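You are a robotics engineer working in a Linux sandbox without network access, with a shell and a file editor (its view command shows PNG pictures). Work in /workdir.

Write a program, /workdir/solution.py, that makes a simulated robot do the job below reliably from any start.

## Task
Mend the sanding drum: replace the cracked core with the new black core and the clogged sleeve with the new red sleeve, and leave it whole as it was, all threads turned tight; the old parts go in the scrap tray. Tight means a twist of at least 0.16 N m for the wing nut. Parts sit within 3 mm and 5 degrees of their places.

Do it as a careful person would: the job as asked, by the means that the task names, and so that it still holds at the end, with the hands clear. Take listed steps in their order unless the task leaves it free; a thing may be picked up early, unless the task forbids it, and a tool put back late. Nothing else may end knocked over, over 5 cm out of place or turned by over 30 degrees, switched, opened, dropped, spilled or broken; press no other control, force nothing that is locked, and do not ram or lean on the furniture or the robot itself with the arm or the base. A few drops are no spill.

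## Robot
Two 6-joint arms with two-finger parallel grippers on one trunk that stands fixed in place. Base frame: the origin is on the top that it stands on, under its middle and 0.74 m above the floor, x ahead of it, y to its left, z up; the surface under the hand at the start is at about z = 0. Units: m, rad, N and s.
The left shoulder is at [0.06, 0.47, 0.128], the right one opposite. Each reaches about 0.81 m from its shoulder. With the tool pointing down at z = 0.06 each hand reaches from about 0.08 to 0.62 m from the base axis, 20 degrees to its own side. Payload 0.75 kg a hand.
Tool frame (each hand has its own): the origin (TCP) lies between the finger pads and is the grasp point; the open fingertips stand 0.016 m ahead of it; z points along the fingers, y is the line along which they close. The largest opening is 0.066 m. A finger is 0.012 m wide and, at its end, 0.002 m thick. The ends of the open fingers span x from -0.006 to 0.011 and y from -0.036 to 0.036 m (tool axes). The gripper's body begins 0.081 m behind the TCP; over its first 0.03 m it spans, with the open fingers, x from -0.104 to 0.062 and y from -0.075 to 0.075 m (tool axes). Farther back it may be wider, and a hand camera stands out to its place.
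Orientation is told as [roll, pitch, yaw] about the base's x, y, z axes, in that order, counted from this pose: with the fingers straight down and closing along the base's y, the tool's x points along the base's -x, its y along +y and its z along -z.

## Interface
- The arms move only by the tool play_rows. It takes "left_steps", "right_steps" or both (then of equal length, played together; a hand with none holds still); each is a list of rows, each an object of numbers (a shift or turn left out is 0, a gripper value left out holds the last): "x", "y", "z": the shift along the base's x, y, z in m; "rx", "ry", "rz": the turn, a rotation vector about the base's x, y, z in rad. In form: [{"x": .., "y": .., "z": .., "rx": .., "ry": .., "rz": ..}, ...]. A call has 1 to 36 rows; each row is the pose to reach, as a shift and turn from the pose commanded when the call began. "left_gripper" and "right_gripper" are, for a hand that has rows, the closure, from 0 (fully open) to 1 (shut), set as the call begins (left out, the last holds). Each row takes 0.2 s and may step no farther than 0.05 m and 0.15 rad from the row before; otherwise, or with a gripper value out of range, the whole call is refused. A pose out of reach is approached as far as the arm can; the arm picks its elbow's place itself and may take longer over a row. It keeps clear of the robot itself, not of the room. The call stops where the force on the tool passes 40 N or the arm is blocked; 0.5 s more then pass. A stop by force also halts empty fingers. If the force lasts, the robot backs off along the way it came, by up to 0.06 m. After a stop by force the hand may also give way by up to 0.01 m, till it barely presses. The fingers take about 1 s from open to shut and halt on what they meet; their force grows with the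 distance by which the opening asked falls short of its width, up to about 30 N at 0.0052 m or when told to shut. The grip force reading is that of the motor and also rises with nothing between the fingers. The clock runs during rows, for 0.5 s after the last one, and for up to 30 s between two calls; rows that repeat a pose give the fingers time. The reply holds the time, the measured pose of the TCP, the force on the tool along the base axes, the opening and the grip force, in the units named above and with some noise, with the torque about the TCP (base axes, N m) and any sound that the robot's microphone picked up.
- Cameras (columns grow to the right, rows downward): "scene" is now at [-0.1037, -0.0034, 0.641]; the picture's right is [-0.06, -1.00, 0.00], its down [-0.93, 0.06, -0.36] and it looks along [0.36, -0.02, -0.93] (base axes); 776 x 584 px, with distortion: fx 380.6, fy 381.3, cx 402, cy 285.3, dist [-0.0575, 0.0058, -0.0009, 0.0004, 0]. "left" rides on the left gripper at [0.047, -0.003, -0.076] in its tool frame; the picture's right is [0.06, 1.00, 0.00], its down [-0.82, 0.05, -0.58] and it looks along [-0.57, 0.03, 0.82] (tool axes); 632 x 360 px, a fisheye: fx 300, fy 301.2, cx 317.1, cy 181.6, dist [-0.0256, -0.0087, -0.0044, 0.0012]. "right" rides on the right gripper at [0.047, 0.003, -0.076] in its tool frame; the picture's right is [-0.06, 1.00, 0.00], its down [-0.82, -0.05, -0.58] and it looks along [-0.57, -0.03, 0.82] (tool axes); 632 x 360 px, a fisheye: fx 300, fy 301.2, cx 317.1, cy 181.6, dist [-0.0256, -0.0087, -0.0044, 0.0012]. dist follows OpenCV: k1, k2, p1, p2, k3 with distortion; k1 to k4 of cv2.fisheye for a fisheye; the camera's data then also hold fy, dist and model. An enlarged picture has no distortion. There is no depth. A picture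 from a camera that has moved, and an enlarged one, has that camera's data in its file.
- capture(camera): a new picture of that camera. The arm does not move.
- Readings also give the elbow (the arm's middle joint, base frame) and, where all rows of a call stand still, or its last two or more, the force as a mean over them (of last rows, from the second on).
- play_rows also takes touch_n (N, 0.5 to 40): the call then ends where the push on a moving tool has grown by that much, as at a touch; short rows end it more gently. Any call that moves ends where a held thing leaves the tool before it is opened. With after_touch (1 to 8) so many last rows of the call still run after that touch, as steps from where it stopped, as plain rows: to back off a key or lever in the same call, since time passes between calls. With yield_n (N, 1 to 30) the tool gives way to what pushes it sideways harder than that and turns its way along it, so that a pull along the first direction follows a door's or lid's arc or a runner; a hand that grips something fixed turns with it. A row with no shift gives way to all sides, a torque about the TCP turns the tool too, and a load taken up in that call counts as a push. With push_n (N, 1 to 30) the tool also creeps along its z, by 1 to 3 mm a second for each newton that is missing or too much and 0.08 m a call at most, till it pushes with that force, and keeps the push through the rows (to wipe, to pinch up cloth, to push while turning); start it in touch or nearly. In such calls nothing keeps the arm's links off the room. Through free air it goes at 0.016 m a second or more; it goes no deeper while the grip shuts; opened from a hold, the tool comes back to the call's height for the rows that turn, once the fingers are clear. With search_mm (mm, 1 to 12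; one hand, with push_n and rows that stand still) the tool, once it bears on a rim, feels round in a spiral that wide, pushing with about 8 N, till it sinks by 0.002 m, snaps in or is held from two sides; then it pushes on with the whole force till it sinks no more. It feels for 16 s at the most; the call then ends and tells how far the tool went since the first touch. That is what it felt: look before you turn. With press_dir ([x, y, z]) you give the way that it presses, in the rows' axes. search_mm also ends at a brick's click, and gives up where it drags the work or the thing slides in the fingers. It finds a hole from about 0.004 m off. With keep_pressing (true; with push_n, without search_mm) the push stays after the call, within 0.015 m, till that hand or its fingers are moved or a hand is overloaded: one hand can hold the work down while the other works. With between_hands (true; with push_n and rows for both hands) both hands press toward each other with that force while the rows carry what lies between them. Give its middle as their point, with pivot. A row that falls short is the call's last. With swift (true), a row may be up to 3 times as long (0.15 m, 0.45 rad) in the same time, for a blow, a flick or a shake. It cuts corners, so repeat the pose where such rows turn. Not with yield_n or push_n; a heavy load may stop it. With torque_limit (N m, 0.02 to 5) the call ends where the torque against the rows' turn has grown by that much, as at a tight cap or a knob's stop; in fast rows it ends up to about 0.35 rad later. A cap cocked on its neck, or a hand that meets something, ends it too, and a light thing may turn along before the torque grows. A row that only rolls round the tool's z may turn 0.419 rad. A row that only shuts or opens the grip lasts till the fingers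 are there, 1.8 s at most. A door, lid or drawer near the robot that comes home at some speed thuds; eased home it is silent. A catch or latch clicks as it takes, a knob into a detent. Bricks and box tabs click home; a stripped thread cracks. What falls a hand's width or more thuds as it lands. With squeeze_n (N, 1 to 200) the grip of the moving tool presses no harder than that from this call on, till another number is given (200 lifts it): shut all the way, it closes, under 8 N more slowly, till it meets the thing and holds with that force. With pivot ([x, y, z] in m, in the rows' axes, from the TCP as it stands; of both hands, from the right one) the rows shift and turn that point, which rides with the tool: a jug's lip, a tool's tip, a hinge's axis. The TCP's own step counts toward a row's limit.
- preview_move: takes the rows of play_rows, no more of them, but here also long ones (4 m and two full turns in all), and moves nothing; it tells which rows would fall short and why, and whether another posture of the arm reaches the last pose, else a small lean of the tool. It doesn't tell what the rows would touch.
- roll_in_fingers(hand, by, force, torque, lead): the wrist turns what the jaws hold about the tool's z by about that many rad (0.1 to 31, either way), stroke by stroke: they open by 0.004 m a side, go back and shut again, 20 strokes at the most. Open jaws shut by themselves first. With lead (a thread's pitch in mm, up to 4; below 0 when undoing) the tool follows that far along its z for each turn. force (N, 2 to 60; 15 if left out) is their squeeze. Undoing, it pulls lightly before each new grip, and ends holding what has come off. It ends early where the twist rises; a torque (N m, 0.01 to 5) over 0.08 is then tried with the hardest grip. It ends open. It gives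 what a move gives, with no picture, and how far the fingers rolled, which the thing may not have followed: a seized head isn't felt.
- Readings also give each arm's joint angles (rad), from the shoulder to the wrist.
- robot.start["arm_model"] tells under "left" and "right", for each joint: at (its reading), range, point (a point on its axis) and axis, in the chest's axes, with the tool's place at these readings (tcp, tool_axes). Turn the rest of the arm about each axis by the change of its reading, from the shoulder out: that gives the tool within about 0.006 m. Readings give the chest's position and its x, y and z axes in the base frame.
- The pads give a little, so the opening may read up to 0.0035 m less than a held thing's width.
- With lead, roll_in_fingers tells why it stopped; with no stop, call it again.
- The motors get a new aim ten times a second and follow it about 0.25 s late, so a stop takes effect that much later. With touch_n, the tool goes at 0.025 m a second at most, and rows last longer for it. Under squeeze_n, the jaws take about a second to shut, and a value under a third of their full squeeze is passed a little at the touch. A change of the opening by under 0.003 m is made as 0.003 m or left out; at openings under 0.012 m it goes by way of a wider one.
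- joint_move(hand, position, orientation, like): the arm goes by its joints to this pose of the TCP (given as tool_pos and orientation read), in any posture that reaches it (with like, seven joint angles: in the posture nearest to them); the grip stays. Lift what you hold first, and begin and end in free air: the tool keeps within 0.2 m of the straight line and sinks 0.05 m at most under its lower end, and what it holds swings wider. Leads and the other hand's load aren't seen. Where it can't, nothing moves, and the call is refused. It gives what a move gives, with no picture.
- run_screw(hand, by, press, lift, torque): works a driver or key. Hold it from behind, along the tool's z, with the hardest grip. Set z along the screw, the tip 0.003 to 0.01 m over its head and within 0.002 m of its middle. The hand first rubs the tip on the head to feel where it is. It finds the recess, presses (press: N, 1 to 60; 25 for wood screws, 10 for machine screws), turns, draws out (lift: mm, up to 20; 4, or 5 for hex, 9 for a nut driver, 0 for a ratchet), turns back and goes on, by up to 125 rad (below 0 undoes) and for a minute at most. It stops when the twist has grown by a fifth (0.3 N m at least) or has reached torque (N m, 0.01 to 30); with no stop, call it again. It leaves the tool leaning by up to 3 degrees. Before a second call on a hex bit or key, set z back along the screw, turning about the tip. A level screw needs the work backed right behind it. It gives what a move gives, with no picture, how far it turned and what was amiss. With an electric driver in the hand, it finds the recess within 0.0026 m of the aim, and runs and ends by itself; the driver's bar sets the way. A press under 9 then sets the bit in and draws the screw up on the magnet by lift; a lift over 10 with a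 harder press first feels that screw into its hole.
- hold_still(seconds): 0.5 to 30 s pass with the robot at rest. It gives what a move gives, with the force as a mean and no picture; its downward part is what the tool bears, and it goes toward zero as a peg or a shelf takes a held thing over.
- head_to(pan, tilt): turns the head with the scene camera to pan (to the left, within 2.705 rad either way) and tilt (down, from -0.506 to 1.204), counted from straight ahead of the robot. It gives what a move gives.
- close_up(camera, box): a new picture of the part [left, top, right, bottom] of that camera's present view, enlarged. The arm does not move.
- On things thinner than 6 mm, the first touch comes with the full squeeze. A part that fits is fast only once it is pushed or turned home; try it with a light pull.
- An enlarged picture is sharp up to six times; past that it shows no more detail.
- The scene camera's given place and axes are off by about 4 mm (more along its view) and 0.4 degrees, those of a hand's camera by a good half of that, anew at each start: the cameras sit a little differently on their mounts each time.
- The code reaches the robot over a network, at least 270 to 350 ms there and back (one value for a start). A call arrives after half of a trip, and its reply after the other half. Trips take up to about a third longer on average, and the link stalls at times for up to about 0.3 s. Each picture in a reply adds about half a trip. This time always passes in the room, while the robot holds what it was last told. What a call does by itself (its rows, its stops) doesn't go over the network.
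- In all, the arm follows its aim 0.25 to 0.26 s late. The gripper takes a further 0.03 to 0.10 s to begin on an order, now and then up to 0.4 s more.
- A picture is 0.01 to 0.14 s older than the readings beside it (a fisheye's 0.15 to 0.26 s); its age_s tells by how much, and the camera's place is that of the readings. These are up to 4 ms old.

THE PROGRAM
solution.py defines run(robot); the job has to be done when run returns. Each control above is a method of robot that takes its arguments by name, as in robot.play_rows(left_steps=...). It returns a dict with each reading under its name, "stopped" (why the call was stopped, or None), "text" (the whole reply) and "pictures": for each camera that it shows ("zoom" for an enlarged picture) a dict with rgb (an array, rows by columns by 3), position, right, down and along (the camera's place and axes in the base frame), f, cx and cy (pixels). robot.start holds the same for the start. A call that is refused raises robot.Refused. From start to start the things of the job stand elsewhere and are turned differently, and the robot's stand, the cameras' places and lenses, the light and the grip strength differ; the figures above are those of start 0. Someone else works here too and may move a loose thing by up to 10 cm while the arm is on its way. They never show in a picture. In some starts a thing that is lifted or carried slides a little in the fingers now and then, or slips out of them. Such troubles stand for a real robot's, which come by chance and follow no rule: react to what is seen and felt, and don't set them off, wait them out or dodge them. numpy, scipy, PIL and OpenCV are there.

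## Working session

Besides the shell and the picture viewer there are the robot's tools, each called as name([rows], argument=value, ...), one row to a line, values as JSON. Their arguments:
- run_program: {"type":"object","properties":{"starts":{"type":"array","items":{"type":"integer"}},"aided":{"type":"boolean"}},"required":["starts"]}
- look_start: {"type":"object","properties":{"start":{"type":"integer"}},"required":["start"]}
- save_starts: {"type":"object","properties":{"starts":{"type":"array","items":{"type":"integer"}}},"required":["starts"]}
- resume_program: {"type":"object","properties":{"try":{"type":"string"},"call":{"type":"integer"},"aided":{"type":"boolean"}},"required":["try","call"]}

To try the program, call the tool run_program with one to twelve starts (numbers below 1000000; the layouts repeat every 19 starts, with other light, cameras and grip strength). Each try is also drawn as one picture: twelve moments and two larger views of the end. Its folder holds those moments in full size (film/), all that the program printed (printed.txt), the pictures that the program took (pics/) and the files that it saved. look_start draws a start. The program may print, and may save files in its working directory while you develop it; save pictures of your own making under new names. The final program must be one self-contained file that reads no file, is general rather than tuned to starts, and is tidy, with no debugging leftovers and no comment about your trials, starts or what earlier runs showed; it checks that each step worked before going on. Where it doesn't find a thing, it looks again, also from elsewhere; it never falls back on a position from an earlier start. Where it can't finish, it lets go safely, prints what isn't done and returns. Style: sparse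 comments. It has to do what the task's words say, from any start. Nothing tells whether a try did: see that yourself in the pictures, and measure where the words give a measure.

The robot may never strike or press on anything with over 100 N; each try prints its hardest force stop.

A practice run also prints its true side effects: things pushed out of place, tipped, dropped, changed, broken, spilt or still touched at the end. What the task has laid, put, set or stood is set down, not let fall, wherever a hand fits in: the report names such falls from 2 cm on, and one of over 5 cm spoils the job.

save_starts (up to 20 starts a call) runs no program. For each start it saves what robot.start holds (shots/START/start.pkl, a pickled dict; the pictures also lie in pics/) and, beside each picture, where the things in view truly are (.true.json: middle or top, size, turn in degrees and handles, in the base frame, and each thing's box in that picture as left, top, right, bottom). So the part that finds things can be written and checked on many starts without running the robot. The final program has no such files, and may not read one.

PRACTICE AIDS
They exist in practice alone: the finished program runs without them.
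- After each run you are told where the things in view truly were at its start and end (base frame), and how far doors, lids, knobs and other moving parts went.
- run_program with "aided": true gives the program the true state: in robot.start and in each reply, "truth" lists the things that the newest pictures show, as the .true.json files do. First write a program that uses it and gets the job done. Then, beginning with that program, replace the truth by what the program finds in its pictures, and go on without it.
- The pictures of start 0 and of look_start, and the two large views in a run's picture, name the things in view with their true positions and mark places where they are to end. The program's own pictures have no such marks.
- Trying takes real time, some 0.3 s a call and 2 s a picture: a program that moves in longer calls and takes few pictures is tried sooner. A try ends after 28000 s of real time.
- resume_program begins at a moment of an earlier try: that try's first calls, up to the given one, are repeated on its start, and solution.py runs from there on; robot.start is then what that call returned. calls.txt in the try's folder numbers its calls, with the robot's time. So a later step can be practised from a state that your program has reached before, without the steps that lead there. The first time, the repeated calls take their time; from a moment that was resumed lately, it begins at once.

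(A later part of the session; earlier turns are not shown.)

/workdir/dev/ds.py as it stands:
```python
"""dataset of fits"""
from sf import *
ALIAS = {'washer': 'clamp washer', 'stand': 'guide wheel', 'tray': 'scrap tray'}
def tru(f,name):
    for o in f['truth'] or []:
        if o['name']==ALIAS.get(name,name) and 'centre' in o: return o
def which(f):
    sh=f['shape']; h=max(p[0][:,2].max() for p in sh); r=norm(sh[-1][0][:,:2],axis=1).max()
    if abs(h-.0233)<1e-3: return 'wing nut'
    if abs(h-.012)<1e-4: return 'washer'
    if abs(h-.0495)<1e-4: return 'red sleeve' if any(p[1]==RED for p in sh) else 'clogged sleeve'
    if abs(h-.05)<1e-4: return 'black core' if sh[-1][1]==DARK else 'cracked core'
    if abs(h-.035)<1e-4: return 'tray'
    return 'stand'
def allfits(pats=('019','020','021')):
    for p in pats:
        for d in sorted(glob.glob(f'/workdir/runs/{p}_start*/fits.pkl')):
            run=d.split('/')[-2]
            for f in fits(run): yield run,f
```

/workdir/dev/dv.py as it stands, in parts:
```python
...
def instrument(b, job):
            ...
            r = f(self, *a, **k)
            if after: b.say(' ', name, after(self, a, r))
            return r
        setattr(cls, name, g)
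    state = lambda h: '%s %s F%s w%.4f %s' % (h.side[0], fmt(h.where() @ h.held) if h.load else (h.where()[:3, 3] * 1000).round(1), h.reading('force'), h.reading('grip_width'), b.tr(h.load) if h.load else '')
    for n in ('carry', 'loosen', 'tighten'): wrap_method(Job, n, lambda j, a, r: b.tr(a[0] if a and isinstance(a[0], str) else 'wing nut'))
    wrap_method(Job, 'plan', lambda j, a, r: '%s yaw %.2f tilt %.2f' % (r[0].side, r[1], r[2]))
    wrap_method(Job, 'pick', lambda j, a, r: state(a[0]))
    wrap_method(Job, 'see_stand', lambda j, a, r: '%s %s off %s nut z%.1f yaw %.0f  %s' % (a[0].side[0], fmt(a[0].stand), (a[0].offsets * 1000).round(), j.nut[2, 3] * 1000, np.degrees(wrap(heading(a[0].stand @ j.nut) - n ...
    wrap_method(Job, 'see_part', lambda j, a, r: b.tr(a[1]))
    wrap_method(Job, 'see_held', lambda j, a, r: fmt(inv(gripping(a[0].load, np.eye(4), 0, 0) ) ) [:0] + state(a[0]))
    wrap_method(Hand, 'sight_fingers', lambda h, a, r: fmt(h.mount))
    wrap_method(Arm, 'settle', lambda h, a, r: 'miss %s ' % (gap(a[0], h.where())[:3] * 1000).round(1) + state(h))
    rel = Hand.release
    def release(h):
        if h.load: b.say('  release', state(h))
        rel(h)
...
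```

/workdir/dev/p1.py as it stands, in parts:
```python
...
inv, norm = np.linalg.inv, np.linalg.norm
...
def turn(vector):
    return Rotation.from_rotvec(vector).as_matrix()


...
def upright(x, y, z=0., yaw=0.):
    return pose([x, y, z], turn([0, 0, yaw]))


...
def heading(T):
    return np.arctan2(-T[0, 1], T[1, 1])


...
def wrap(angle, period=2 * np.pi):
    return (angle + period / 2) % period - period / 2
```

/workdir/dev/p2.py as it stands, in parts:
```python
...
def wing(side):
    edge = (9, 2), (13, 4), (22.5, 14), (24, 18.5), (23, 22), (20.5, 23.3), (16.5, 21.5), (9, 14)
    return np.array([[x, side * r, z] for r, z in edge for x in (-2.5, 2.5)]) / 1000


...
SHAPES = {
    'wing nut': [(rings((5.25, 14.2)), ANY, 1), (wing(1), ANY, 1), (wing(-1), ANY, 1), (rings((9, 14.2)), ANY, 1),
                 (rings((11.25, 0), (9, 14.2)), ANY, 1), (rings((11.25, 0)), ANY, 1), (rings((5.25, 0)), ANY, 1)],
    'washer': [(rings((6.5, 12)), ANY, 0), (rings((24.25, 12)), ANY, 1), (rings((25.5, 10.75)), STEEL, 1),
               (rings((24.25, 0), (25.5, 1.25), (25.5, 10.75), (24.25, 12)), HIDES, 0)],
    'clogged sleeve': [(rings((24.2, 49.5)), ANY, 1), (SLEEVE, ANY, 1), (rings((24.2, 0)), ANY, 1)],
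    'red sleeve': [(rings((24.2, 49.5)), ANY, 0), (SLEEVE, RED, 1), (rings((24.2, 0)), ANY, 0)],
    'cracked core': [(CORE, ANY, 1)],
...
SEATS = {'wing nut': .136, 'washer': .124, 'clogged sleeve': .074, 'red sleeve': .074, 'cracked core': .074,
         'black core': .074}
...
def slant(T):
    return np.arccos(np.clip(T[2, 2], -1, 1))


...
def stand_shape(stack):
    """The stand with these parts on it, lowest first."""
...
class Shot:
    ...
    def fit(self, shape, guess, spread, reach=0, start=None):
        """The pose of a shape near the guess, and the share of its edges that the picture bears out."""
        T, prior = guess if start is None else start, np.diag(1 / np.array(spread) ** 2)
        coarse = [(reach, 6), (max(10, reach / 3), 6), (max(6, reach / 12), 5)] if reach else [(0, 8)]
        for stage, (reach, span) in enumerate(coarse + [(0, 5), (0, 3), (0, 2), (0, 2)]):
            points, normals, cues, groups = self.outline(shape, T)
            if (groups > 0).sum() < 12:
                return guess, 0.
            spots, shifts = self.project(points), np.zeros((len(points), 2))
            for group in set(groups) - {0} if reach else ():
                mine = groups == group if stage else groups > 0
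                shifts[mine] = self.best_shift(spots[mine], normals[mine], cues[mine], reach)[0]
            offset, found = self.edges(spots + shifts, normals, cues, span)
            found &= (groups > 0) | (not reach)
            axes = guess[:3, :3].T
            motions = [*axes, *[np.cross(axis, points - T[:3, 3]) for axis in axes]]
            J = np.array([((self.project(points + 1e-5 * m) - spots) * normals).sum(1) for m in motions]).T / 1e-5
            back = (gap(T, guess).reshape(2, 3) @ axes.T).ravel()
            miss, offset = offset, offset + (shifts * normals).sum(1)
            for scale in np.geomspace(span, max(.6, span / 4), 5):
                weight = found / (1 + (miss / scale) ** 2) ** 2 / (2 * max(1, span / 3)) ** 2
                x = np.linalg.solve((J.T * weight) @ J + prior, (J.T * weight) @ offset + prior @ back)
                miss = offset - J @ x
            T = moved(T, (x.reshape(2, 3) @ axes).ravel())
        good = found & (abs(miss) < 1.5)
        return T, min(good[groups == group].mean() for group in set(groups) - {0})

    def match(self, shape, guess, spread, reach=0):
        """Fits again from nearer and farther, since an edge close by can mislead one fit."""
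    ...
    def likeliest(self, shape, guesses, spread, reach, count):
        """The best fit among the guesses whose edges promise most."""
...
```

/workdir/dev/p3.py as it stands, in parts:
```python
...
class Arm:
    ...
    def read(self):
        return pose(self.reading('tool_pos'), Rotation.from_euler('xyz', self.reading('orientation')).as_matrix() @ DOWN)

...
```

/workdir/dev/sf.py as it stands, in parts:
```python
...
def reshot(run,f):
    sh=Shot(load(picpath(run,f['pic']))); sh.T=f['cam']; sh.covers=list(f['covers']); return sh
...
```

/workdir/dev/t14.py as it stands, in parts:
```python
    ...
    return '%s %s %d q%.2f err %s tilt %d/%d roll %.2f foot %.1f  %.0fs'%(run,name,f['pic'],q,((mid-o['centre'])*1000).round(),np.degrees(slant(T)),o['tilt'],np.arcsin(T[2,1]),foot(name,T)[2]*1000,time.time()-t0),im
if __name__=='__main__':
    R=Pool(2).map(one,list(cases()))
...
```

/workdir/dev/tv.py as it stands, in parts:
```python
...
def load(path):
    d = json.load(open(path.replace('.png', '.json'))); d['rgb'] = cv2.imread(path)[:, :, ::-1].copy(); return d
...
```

View /tmp/a.png

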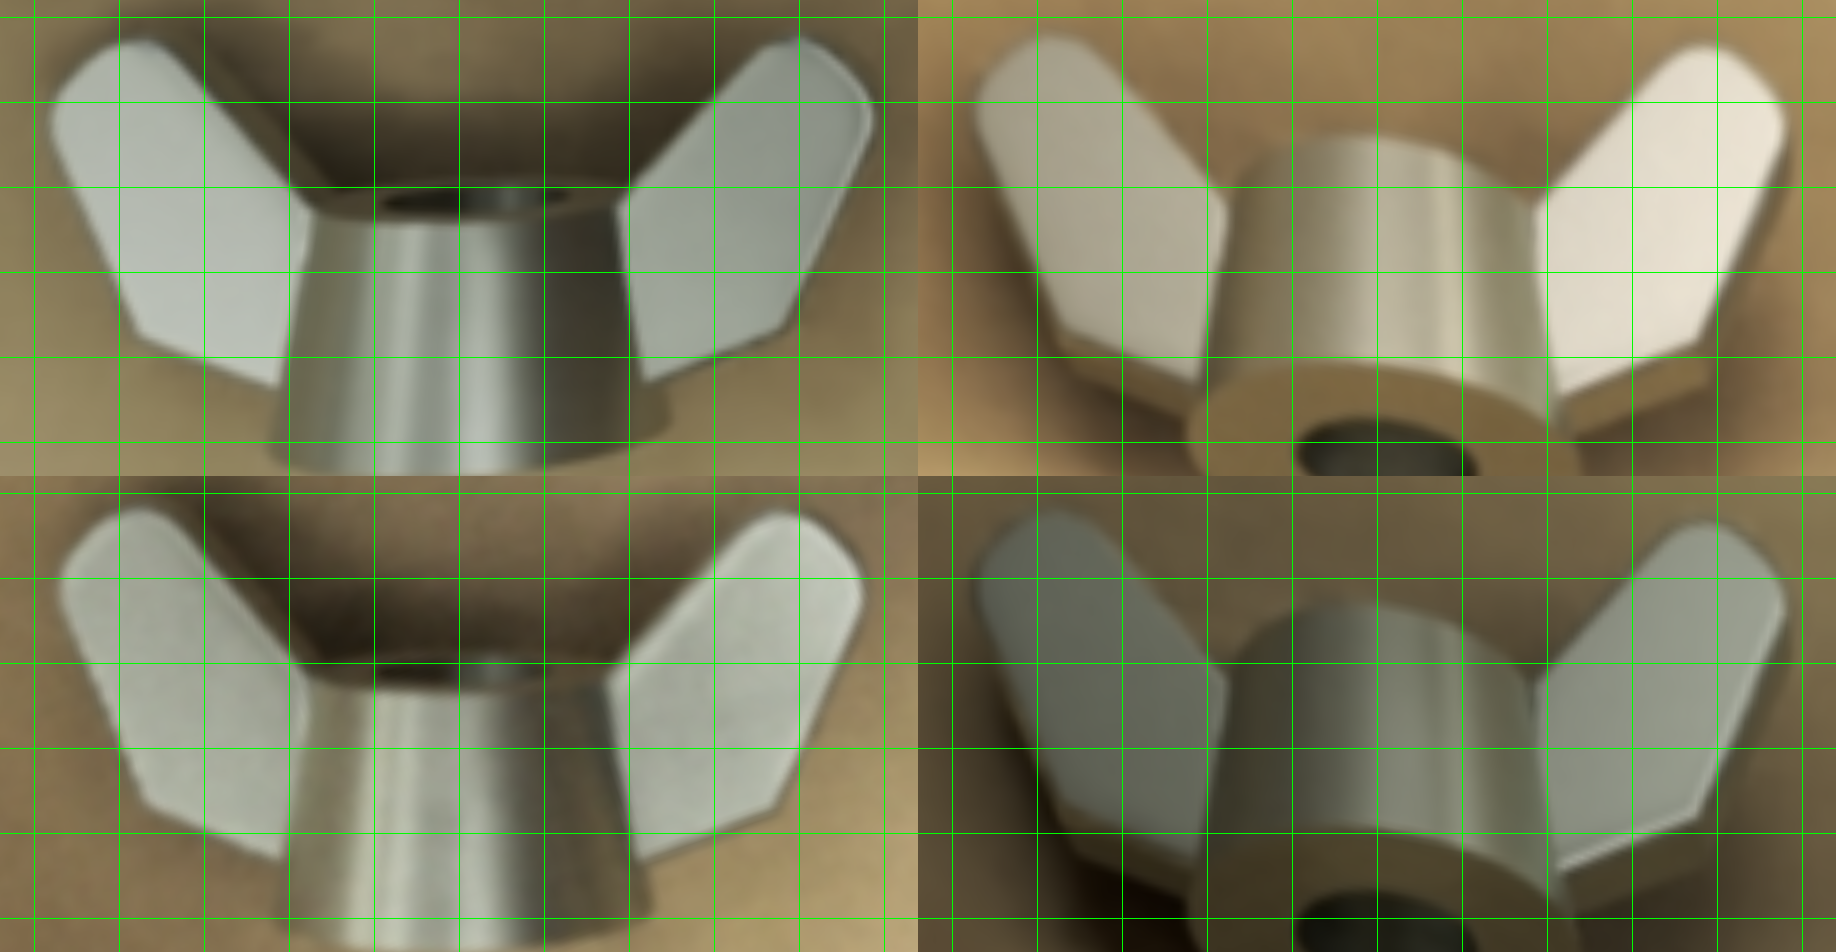

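```bash
cd /workdir/dev; python3 - <<'EOF'
s=open('p2.py').read()
s=s.replace("edge = (9, 2), (13, 4), (22.5, 14), (24, 18.5), (23, 22), (20.5, 23.3), (16.5, 21.5), (9, 14)","edge = (10.6, 3.2), (18.8, 6.3), (23.8, 18), (23.9, 19.6), (22.8, 21.7), (20.5, 23.6), (19, 23.8), (17.3, 23), (9, 14)")
open('p2.py','w').write(s)
s=open('ds.py').read()
s=s.replace("abs(h-.0233)<1e-3","abs(h-.0235)<1e-3")
open('ds.py','w').write(s)
EOF
OMP_NUM_THREADS=1 python3 t13.py nut;  OMP_NUM_THREADS=1 python3 t14.py nut 5 380 | cut -c4-; cat > t15.py <<'EOF'
from ds import *
done=set(); R={}
for run,f in allfits(('021','020')):
    if which(f)=='wing nut' and (run,f['pic']) not in done:
        done.add((run,f['pic'])); o=tru(f,'wing nut')
        if not o: continue
        sh=reshot(run,f); shape=SHAPES['wing nut']
        if f['who'] in('see_held','see_part'): T,q=sh.match(shape,f['guess'],f['spread'],f['reach']); who=f['who']
        else:
            who='stand'; T,q=sh.likeliest(shape,[f['guess']@upright(0,0,0,y) for y in np.arange(0,np.pi,np.pi/24)],[.0005, .0005, .005, .01, .01, .1],0,3)
        R.setdefault(who,[]).append([q,(T[2,3]-o['centre'][2])*1000+12.5,np.degrees(wrap(heading(T)-np.pi/2-np.radians(o['yaw']),np.pi)),np.degrees(slant(T))])
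for k,v in R.items(): v=np.array(v); print(k,len(v),'min',v.min(0).round(2),'mean',v.mean(0).round(2),'max',v.max(0).round(2),'sd',v.std(0).round(2))
EOF
python3 t15.py
```

```text
022_start0 wing nut 86 q0.90 err [-5.  3.  7.] tilt 38/38  10s
022_start1 wing nut 88 q0.96 err [-5. -2. 13.] tilt 0/0  10s
022_start10 wing nut 89 q0.99 err [-4.  4.  3.] tilt 101/100  9s
022_start12 wing nut 88 q0.93 err [-2. -3.  3.] tilt 98/100  9s
022_start13 wing nut 86 q0.89 err [-4.  6.  3.] tilt 178/180  10s
022_start15 wing nut 86 q0.45 err [ -2. -18.  -4.] tilt 94/100  10s
022_start16 wing nut 86 q0.95 err [ 2. -2.  3.] tilt 0/0  10s
022_start2 wing nut 87 q0.93 err [ 1.  0. -0.] tilt 98/100  10s
022_start3 wing nut 87 q0.91 err [ 9. 11.  0.] tilt 100/100  4s
022_start4 wing nut 87 q0.98 err [-6. -2.  3.] tilt 100/100  4s
022_start7 wing nut 88 q0.80 err [ 6. -2. -1.] tilt 100/100  4s
022_start8 wing nut 86 q0.98 err [-0.  5.  5.] tilt 97/97  4s
_start0 wing nut 89 q0.90 err [-3. -1.  1.] tilt 38/38 roll 0.66 foot 1.7  2s
_start0 wing nut 91 q0.85 err [-2. -3.  0.] tilt 37/38 roll 0.66 foot 0.7  2s
_start10 wing nut 92 q0.92 err [3. 2. 1.] tilt 99/100 roll 0.24 foot 0.6  2s
_start10 wing nut 95 q0.90 err [ 4.  1. -1.] tilt 100/100 roll 0.21 foot -1.5  2s
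_start12 wing nut 91 q0.94 err [-2.  1.  0.] tilt 100/100 roll 0.21 foot 0.0  2s
_start12 wing nut 94 q1.00 err [-0.  2. -6.] tilt 97/100 roll 0.30 foot -7.2  2s
_start13 wing nut 89 q0.93 err [ 2.  1. -1.] tilt 174/180 roll 0.04 foot 7.8  2s
_start13 wing nut 91 q0.98 err [ 3. -3.  5.] tilt 177/180 roll 0.01 foot 14.9  1s
_start15 wing nut 89 q0.88 err [-0. -4.  0.] tilt 100/100 roll 0.23 foot 0.1  2s
_start15 wing nut 91 q0.47 err [-1. -8.  8.] tilt 36/100 roll 0.03 foot 1.0  1s
_start2 wing nut 90 q1.00 err [ 3.  3. -1.] tilt 99/100 roll 0.30 foot -3.0  2s
_start3 wing nut 90 q0.91 err [ 3.  3. -4.] tilt 98/100 roll 0.28 foot -5.1  2s
_start3 wing nut 93 q0.79 err [ 5.  4. -8.] tilt 98/100 roll 0.27 foot -8.7  2s
_start4 wing nut 90 q0.94 err [-2. -4.  1.] tilt 100/100 roll 0.23 foot 0.5  2s
_start4 wing nut 93 q0.95 err [-1. -3. -1.] tilt 100/100 roll 0.23 foot -1.5  2s
_start7 wing nut 91 q0.97 err [ 2.  2. -4.] tilt 98/100 roll 0.27 foot -5.2  2s
_start7 wing nut 94 q0.77 err [ 5.  2. -9.] tilt 98/100 roll -0.26 foot -9.9  2s
_start8 wing nut 89 q0.95 err [ 1. -1. -0.] tilt 96/97 roll -0.28 foot -0.1  2s
_start8 wing nut 91 q0.86 err [-2.  1. -7.] tilt 98/97 roll -0.30 foot -7.4  2s
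stand 210 min [  0.71 -10.97  -6.76   0.05] mean [ 0.89 -0.09  0.06  0.76] max [0.98 7.43 6.1  5.33] sd [0.04 1.71 1.88 0.91]
see_part 24 min [ 0.83 -0.5  -1.1   0.02] mean [ 0.89  0.89 -0.04  0.08] max [0.95 2.58 1.13 0.15] sd [0.03 0.86 0.65 0.04]
see_held 14 min [ 0.81 -0.44 -1.11  0.06] mean [0.85 0.52 0.27 0.56] max [0.88 1.73 1.81 1.27] sd [0.03 0.57 0.98 0.35]
```

```bash
cd /workdir/dev; python3 - <<'EOF'
from ds import *
R={}
for d in sorted(glob.glob('/workdir/runs/021_start*')):
    for m in pickle.load(open(d+'/moves.pkl','rb')):
        R.setdefault(tuple(m['who']),[]).append(np.r_[norm(m['miss'][:2])*1000,m['miss'][2]*1000,np.degrees(norm(m['miss'][3:]))])
for k,v in R.items():
    v=np.array(v); print(k,len(v),'lat p50/95/max',np.percentile(v[:,0],[50,95,100]).round(1),'z min/5/50/95/max',np.percentile(v[:,1],[0,5,50,95,100]).round(1),'ang',np.percentile(v[:,2],[50,100]).round(1))
EOF
grep -h "settle miss" ../runs/021*/trace.txt | sed 's/.*miss \[//; s/\].*//' | awk '{l=sqrt($1*$1+$2*$2); if(l>1||$3>1.5||$3<-1.5) print; n++} END{print n}'; grep -h " release" ../runs/021*/trace.txt | sed 's/.*F\[//' | awk '{print $3,$5,$6}' | tr -d ']' | sort -n | tail -12
```

```text
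('go', 'travel') 414 lat p50/95/max [1.2 2.8 5.2] z min/5/50/95/max [-5.6 -2.9  0.   4.2 11.5] ang [0.3 1.3]
('go', 'rise') 115 lat p50/95/max [0.8 1.9 2.4] z min/5/50/95/max [-4.8 -2.7  0.3  6.1  9.9] ang [0.3 1.4]
('go', 'enclose') 86 lat p50/95/max [0.7 1.8 3.4] z min/5/50/95/max [-5.1 -2.4  0.1  1.6  3.1] ang [0.2 0.6]
('go', 'lower') 503 lat p50/95/max [0.7 1.7 5. ] z min/5/50/95/max [-7.3 -1.6  0.3  3.1  7.1] ang [0.2 1.4]
('settle', 'g') 236 lat p50/95/max [0.7 1.5 3.1] z min/5/50/95/max [-4.  -2.2 -0.1  1.5  4. ] ang [0.2 0.7]
('go', 'pick') 68 lat p50/95/max [0.8 2.  2.5] z min/5/50/95/max [-4.8 -4.  -0.8  1.4  2.2] ang [0.3 0.7]
('go', 'set_down') 36 lat p50/95/max [0.8 1.6 2.9] z min/5/50/95/max [-2.3 -0.9  0.4  2.3  2.6] ang [0.2 0.6]
('go', 'thread_on') 63 lat p50/95/max [0.8 1.6 1.8] z min/5/50/95/max [-6.1 -4.6 -0.7  2.6  4.8] ang [0.3 0.8]
('swing', 'strokes') 1 lat p50/95/max [2.4 2.4 2.4] z min/5/50/95/max [3.4 3.4 3.4 3.4 3.4] ang [0.4 0.4]
 0.2 -0.1 -1.9
 0.9 -0.5  0.7
 1.  -0.7 -0.4
-0.7 -1.1  1.1
117
12.2 cracked core
12.4 wing nut
12.6 wing nut
12.7 wing nut
13.1 black core
13.5 wing nut
14.2 washer [200
14.3 black core
14.3 wing nut
16.9 cracked core
18.2 cracked core
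18.4 cracked core
```

```bash
cd /workdir/dev; python3 - <<'EOF'
s=open('p2.py').read()
s=s.replace("            axes = guess[:3, :3].T\n","            axes = turn([0, 0, heading(guess)]).T\n")
open('p2.py','w').write(s)
EOF
cat > t16.py <<'EOF'
from ds import *
from multiprocessing import Pool
def stack_of(f):
    w=tru(f,'stand'); S=[]
    for n in ('cracked core','black core','clogged sleeve','red sleeve','washer','wing nut'):
        o=tru(f,n)
        if o and w and norm(np.array(o['centre'][:2])-w['centre'][:2])<.004 and o['centre'][2]<SEATS[n]+.03: S.append(n)
    if any('sleeve' in n for n in S) and not any('core' in n for n in S): S=['cracked core']+S
    return S
def share(sh,S,f):
    T,q=sh.fit(stand_shape(S),f['guess'],np.repeat([.005,.02],3),50)
    if 'wing nut' in S:
        g=T@upright(0,0,.14)
        N,q=sh.likeliest(SHAPES['wing nut'],[g@upright(0,0,z,y) for z in (-.004,.005) for y in np.arange(0,np.pi,np.pi/24)],[.0005,.0005,.003,.01,.01,.1],0,4)
        return q,(inv(T)@N)[2,3]
    return q,0
def one(c):
    run,f=c; cv2.setNumThreads(1); S=stack_of(f); sh=reshot(run,f); out=[]
    q,z=share(sh,S,f); o=tru(f,'wing nut')
    if 'wing nut' in S: out.append(('nutz',(z-o['centre'][2])*1000+12.5,0,run,f['pic']))
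    if S: out.append(('has '+S[-1],q,share(sh,S[:-1],f)[0],run,f['pic']))
    nxt=['cracked core','black core'] if not S else ['clogged sleeve' if S[0]=='cracked core' else 'red sleeve'] if len(S)==1 else ['washer'] if len(S)==2 else ['wing nut'] if len(S)==3 else []
    for n in nxt: out.append(('no  '+n,share(sh,S+[n],f)[0],q,run,f['pic']))
    return out
if __name__=='__main__':
    C=[(run,f) for run,f in allfits(('021',)) if f['who'] in('see_stand','thread_on') and f['pic']>27 and tru(f,'stand')]
    R={}
    for out in Pool(2).map(one,C):
        for k,a,b,run,pic in out: R.setdefault(k,[]).append((a,b,run,pic))
    for k in sorted(R):
        v=np.array([x[:2] for x in R[k]]); print(k,len(v),'with',np.sort(v[:,0]).round(2)[[0,1,len(v)//2,-2,-1]],'without',np.sort(v[:,1]).round(2)[[0,1,len(v)//2,-2,-1]],'diff',np.sort(v[:,0]-v[:,1]).round(2)[[0,-1]])
EOF
OMP_NUM_THREADS=1 python3 t16.py
```

```text
has black core 8 with [0.96 0.97 0.99 0.99 1.  ] without [0.11 0.15 0.24 0.37 0.38] diff [0.6  0.88]
has clogged sleeve 9 with [0.71 0.73 0.79 0.87 0.98] without [0.47 0.49 0.53 0.64 0.75] diff [0.16 0.38]
has cracked core 9 with [0.74 0.79 0.83 0.95 0.99] without [0.26 0.4  0.62 0.67 0.71] diff [0.11 0.61]
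has red sleeve 8 with [0.97 0.97 1.   1.   1.  ] without [0.63 0.65 0.82 0.84 0.95] diff [0.02 0.35]
has washer 17 with [0.92 0.93 0.97 0.99 0.99] without [0.12 0.13 0.39 0.69 0.7 ] diff [0.26 0.86]
has wing nut 37 with [0.86 0.86 0.9  0.96 0.97] without [0.77 0.77 0.93 1.   1.  ] diff [-0.1   0.19]
no  black core 8 with [0.05 0.18 0.26 0.32 0.34] without [0.9  0.96 0.97 0.98 0.99] diff [-0.93 -0.64]
no  clogged sleeve 9 with [0.3  0.33 0.44 0.54 0.62] without [0.74 0.79 0.83 0.95 0.99] diff [-0.61 -0.17]
no  cracked core 8 with [0.11 0.4  0.47 0.52 0.57] without [0.9  0.96 0.97 0.98 0.99] diff [-0.87 -0.33]
no  red sleeve 8 with [0.   0.01 0.12 0.23 0.23] without [0.96 0.97 0.99 0.99 1.  ] diff [-0.98 -0.75]
no  washer 17 with [0.28 0.3  0.49 0.76 0.76] without [0.71 0.73 0.97 1.   1.  ] diff [-0.55  0.05]
no  wing nut 17 with [0.22 0.23 0.28 0.35 0.38] without [0.92 0.93 0.97 0.99 0.99] diff [-0.77 -0.56]
nutz 37 with [-1.23 -0.88 -0.12  0.38  0.44] without [0. 0. 0. 0. 0.] diff [-1.23  0.44]
```

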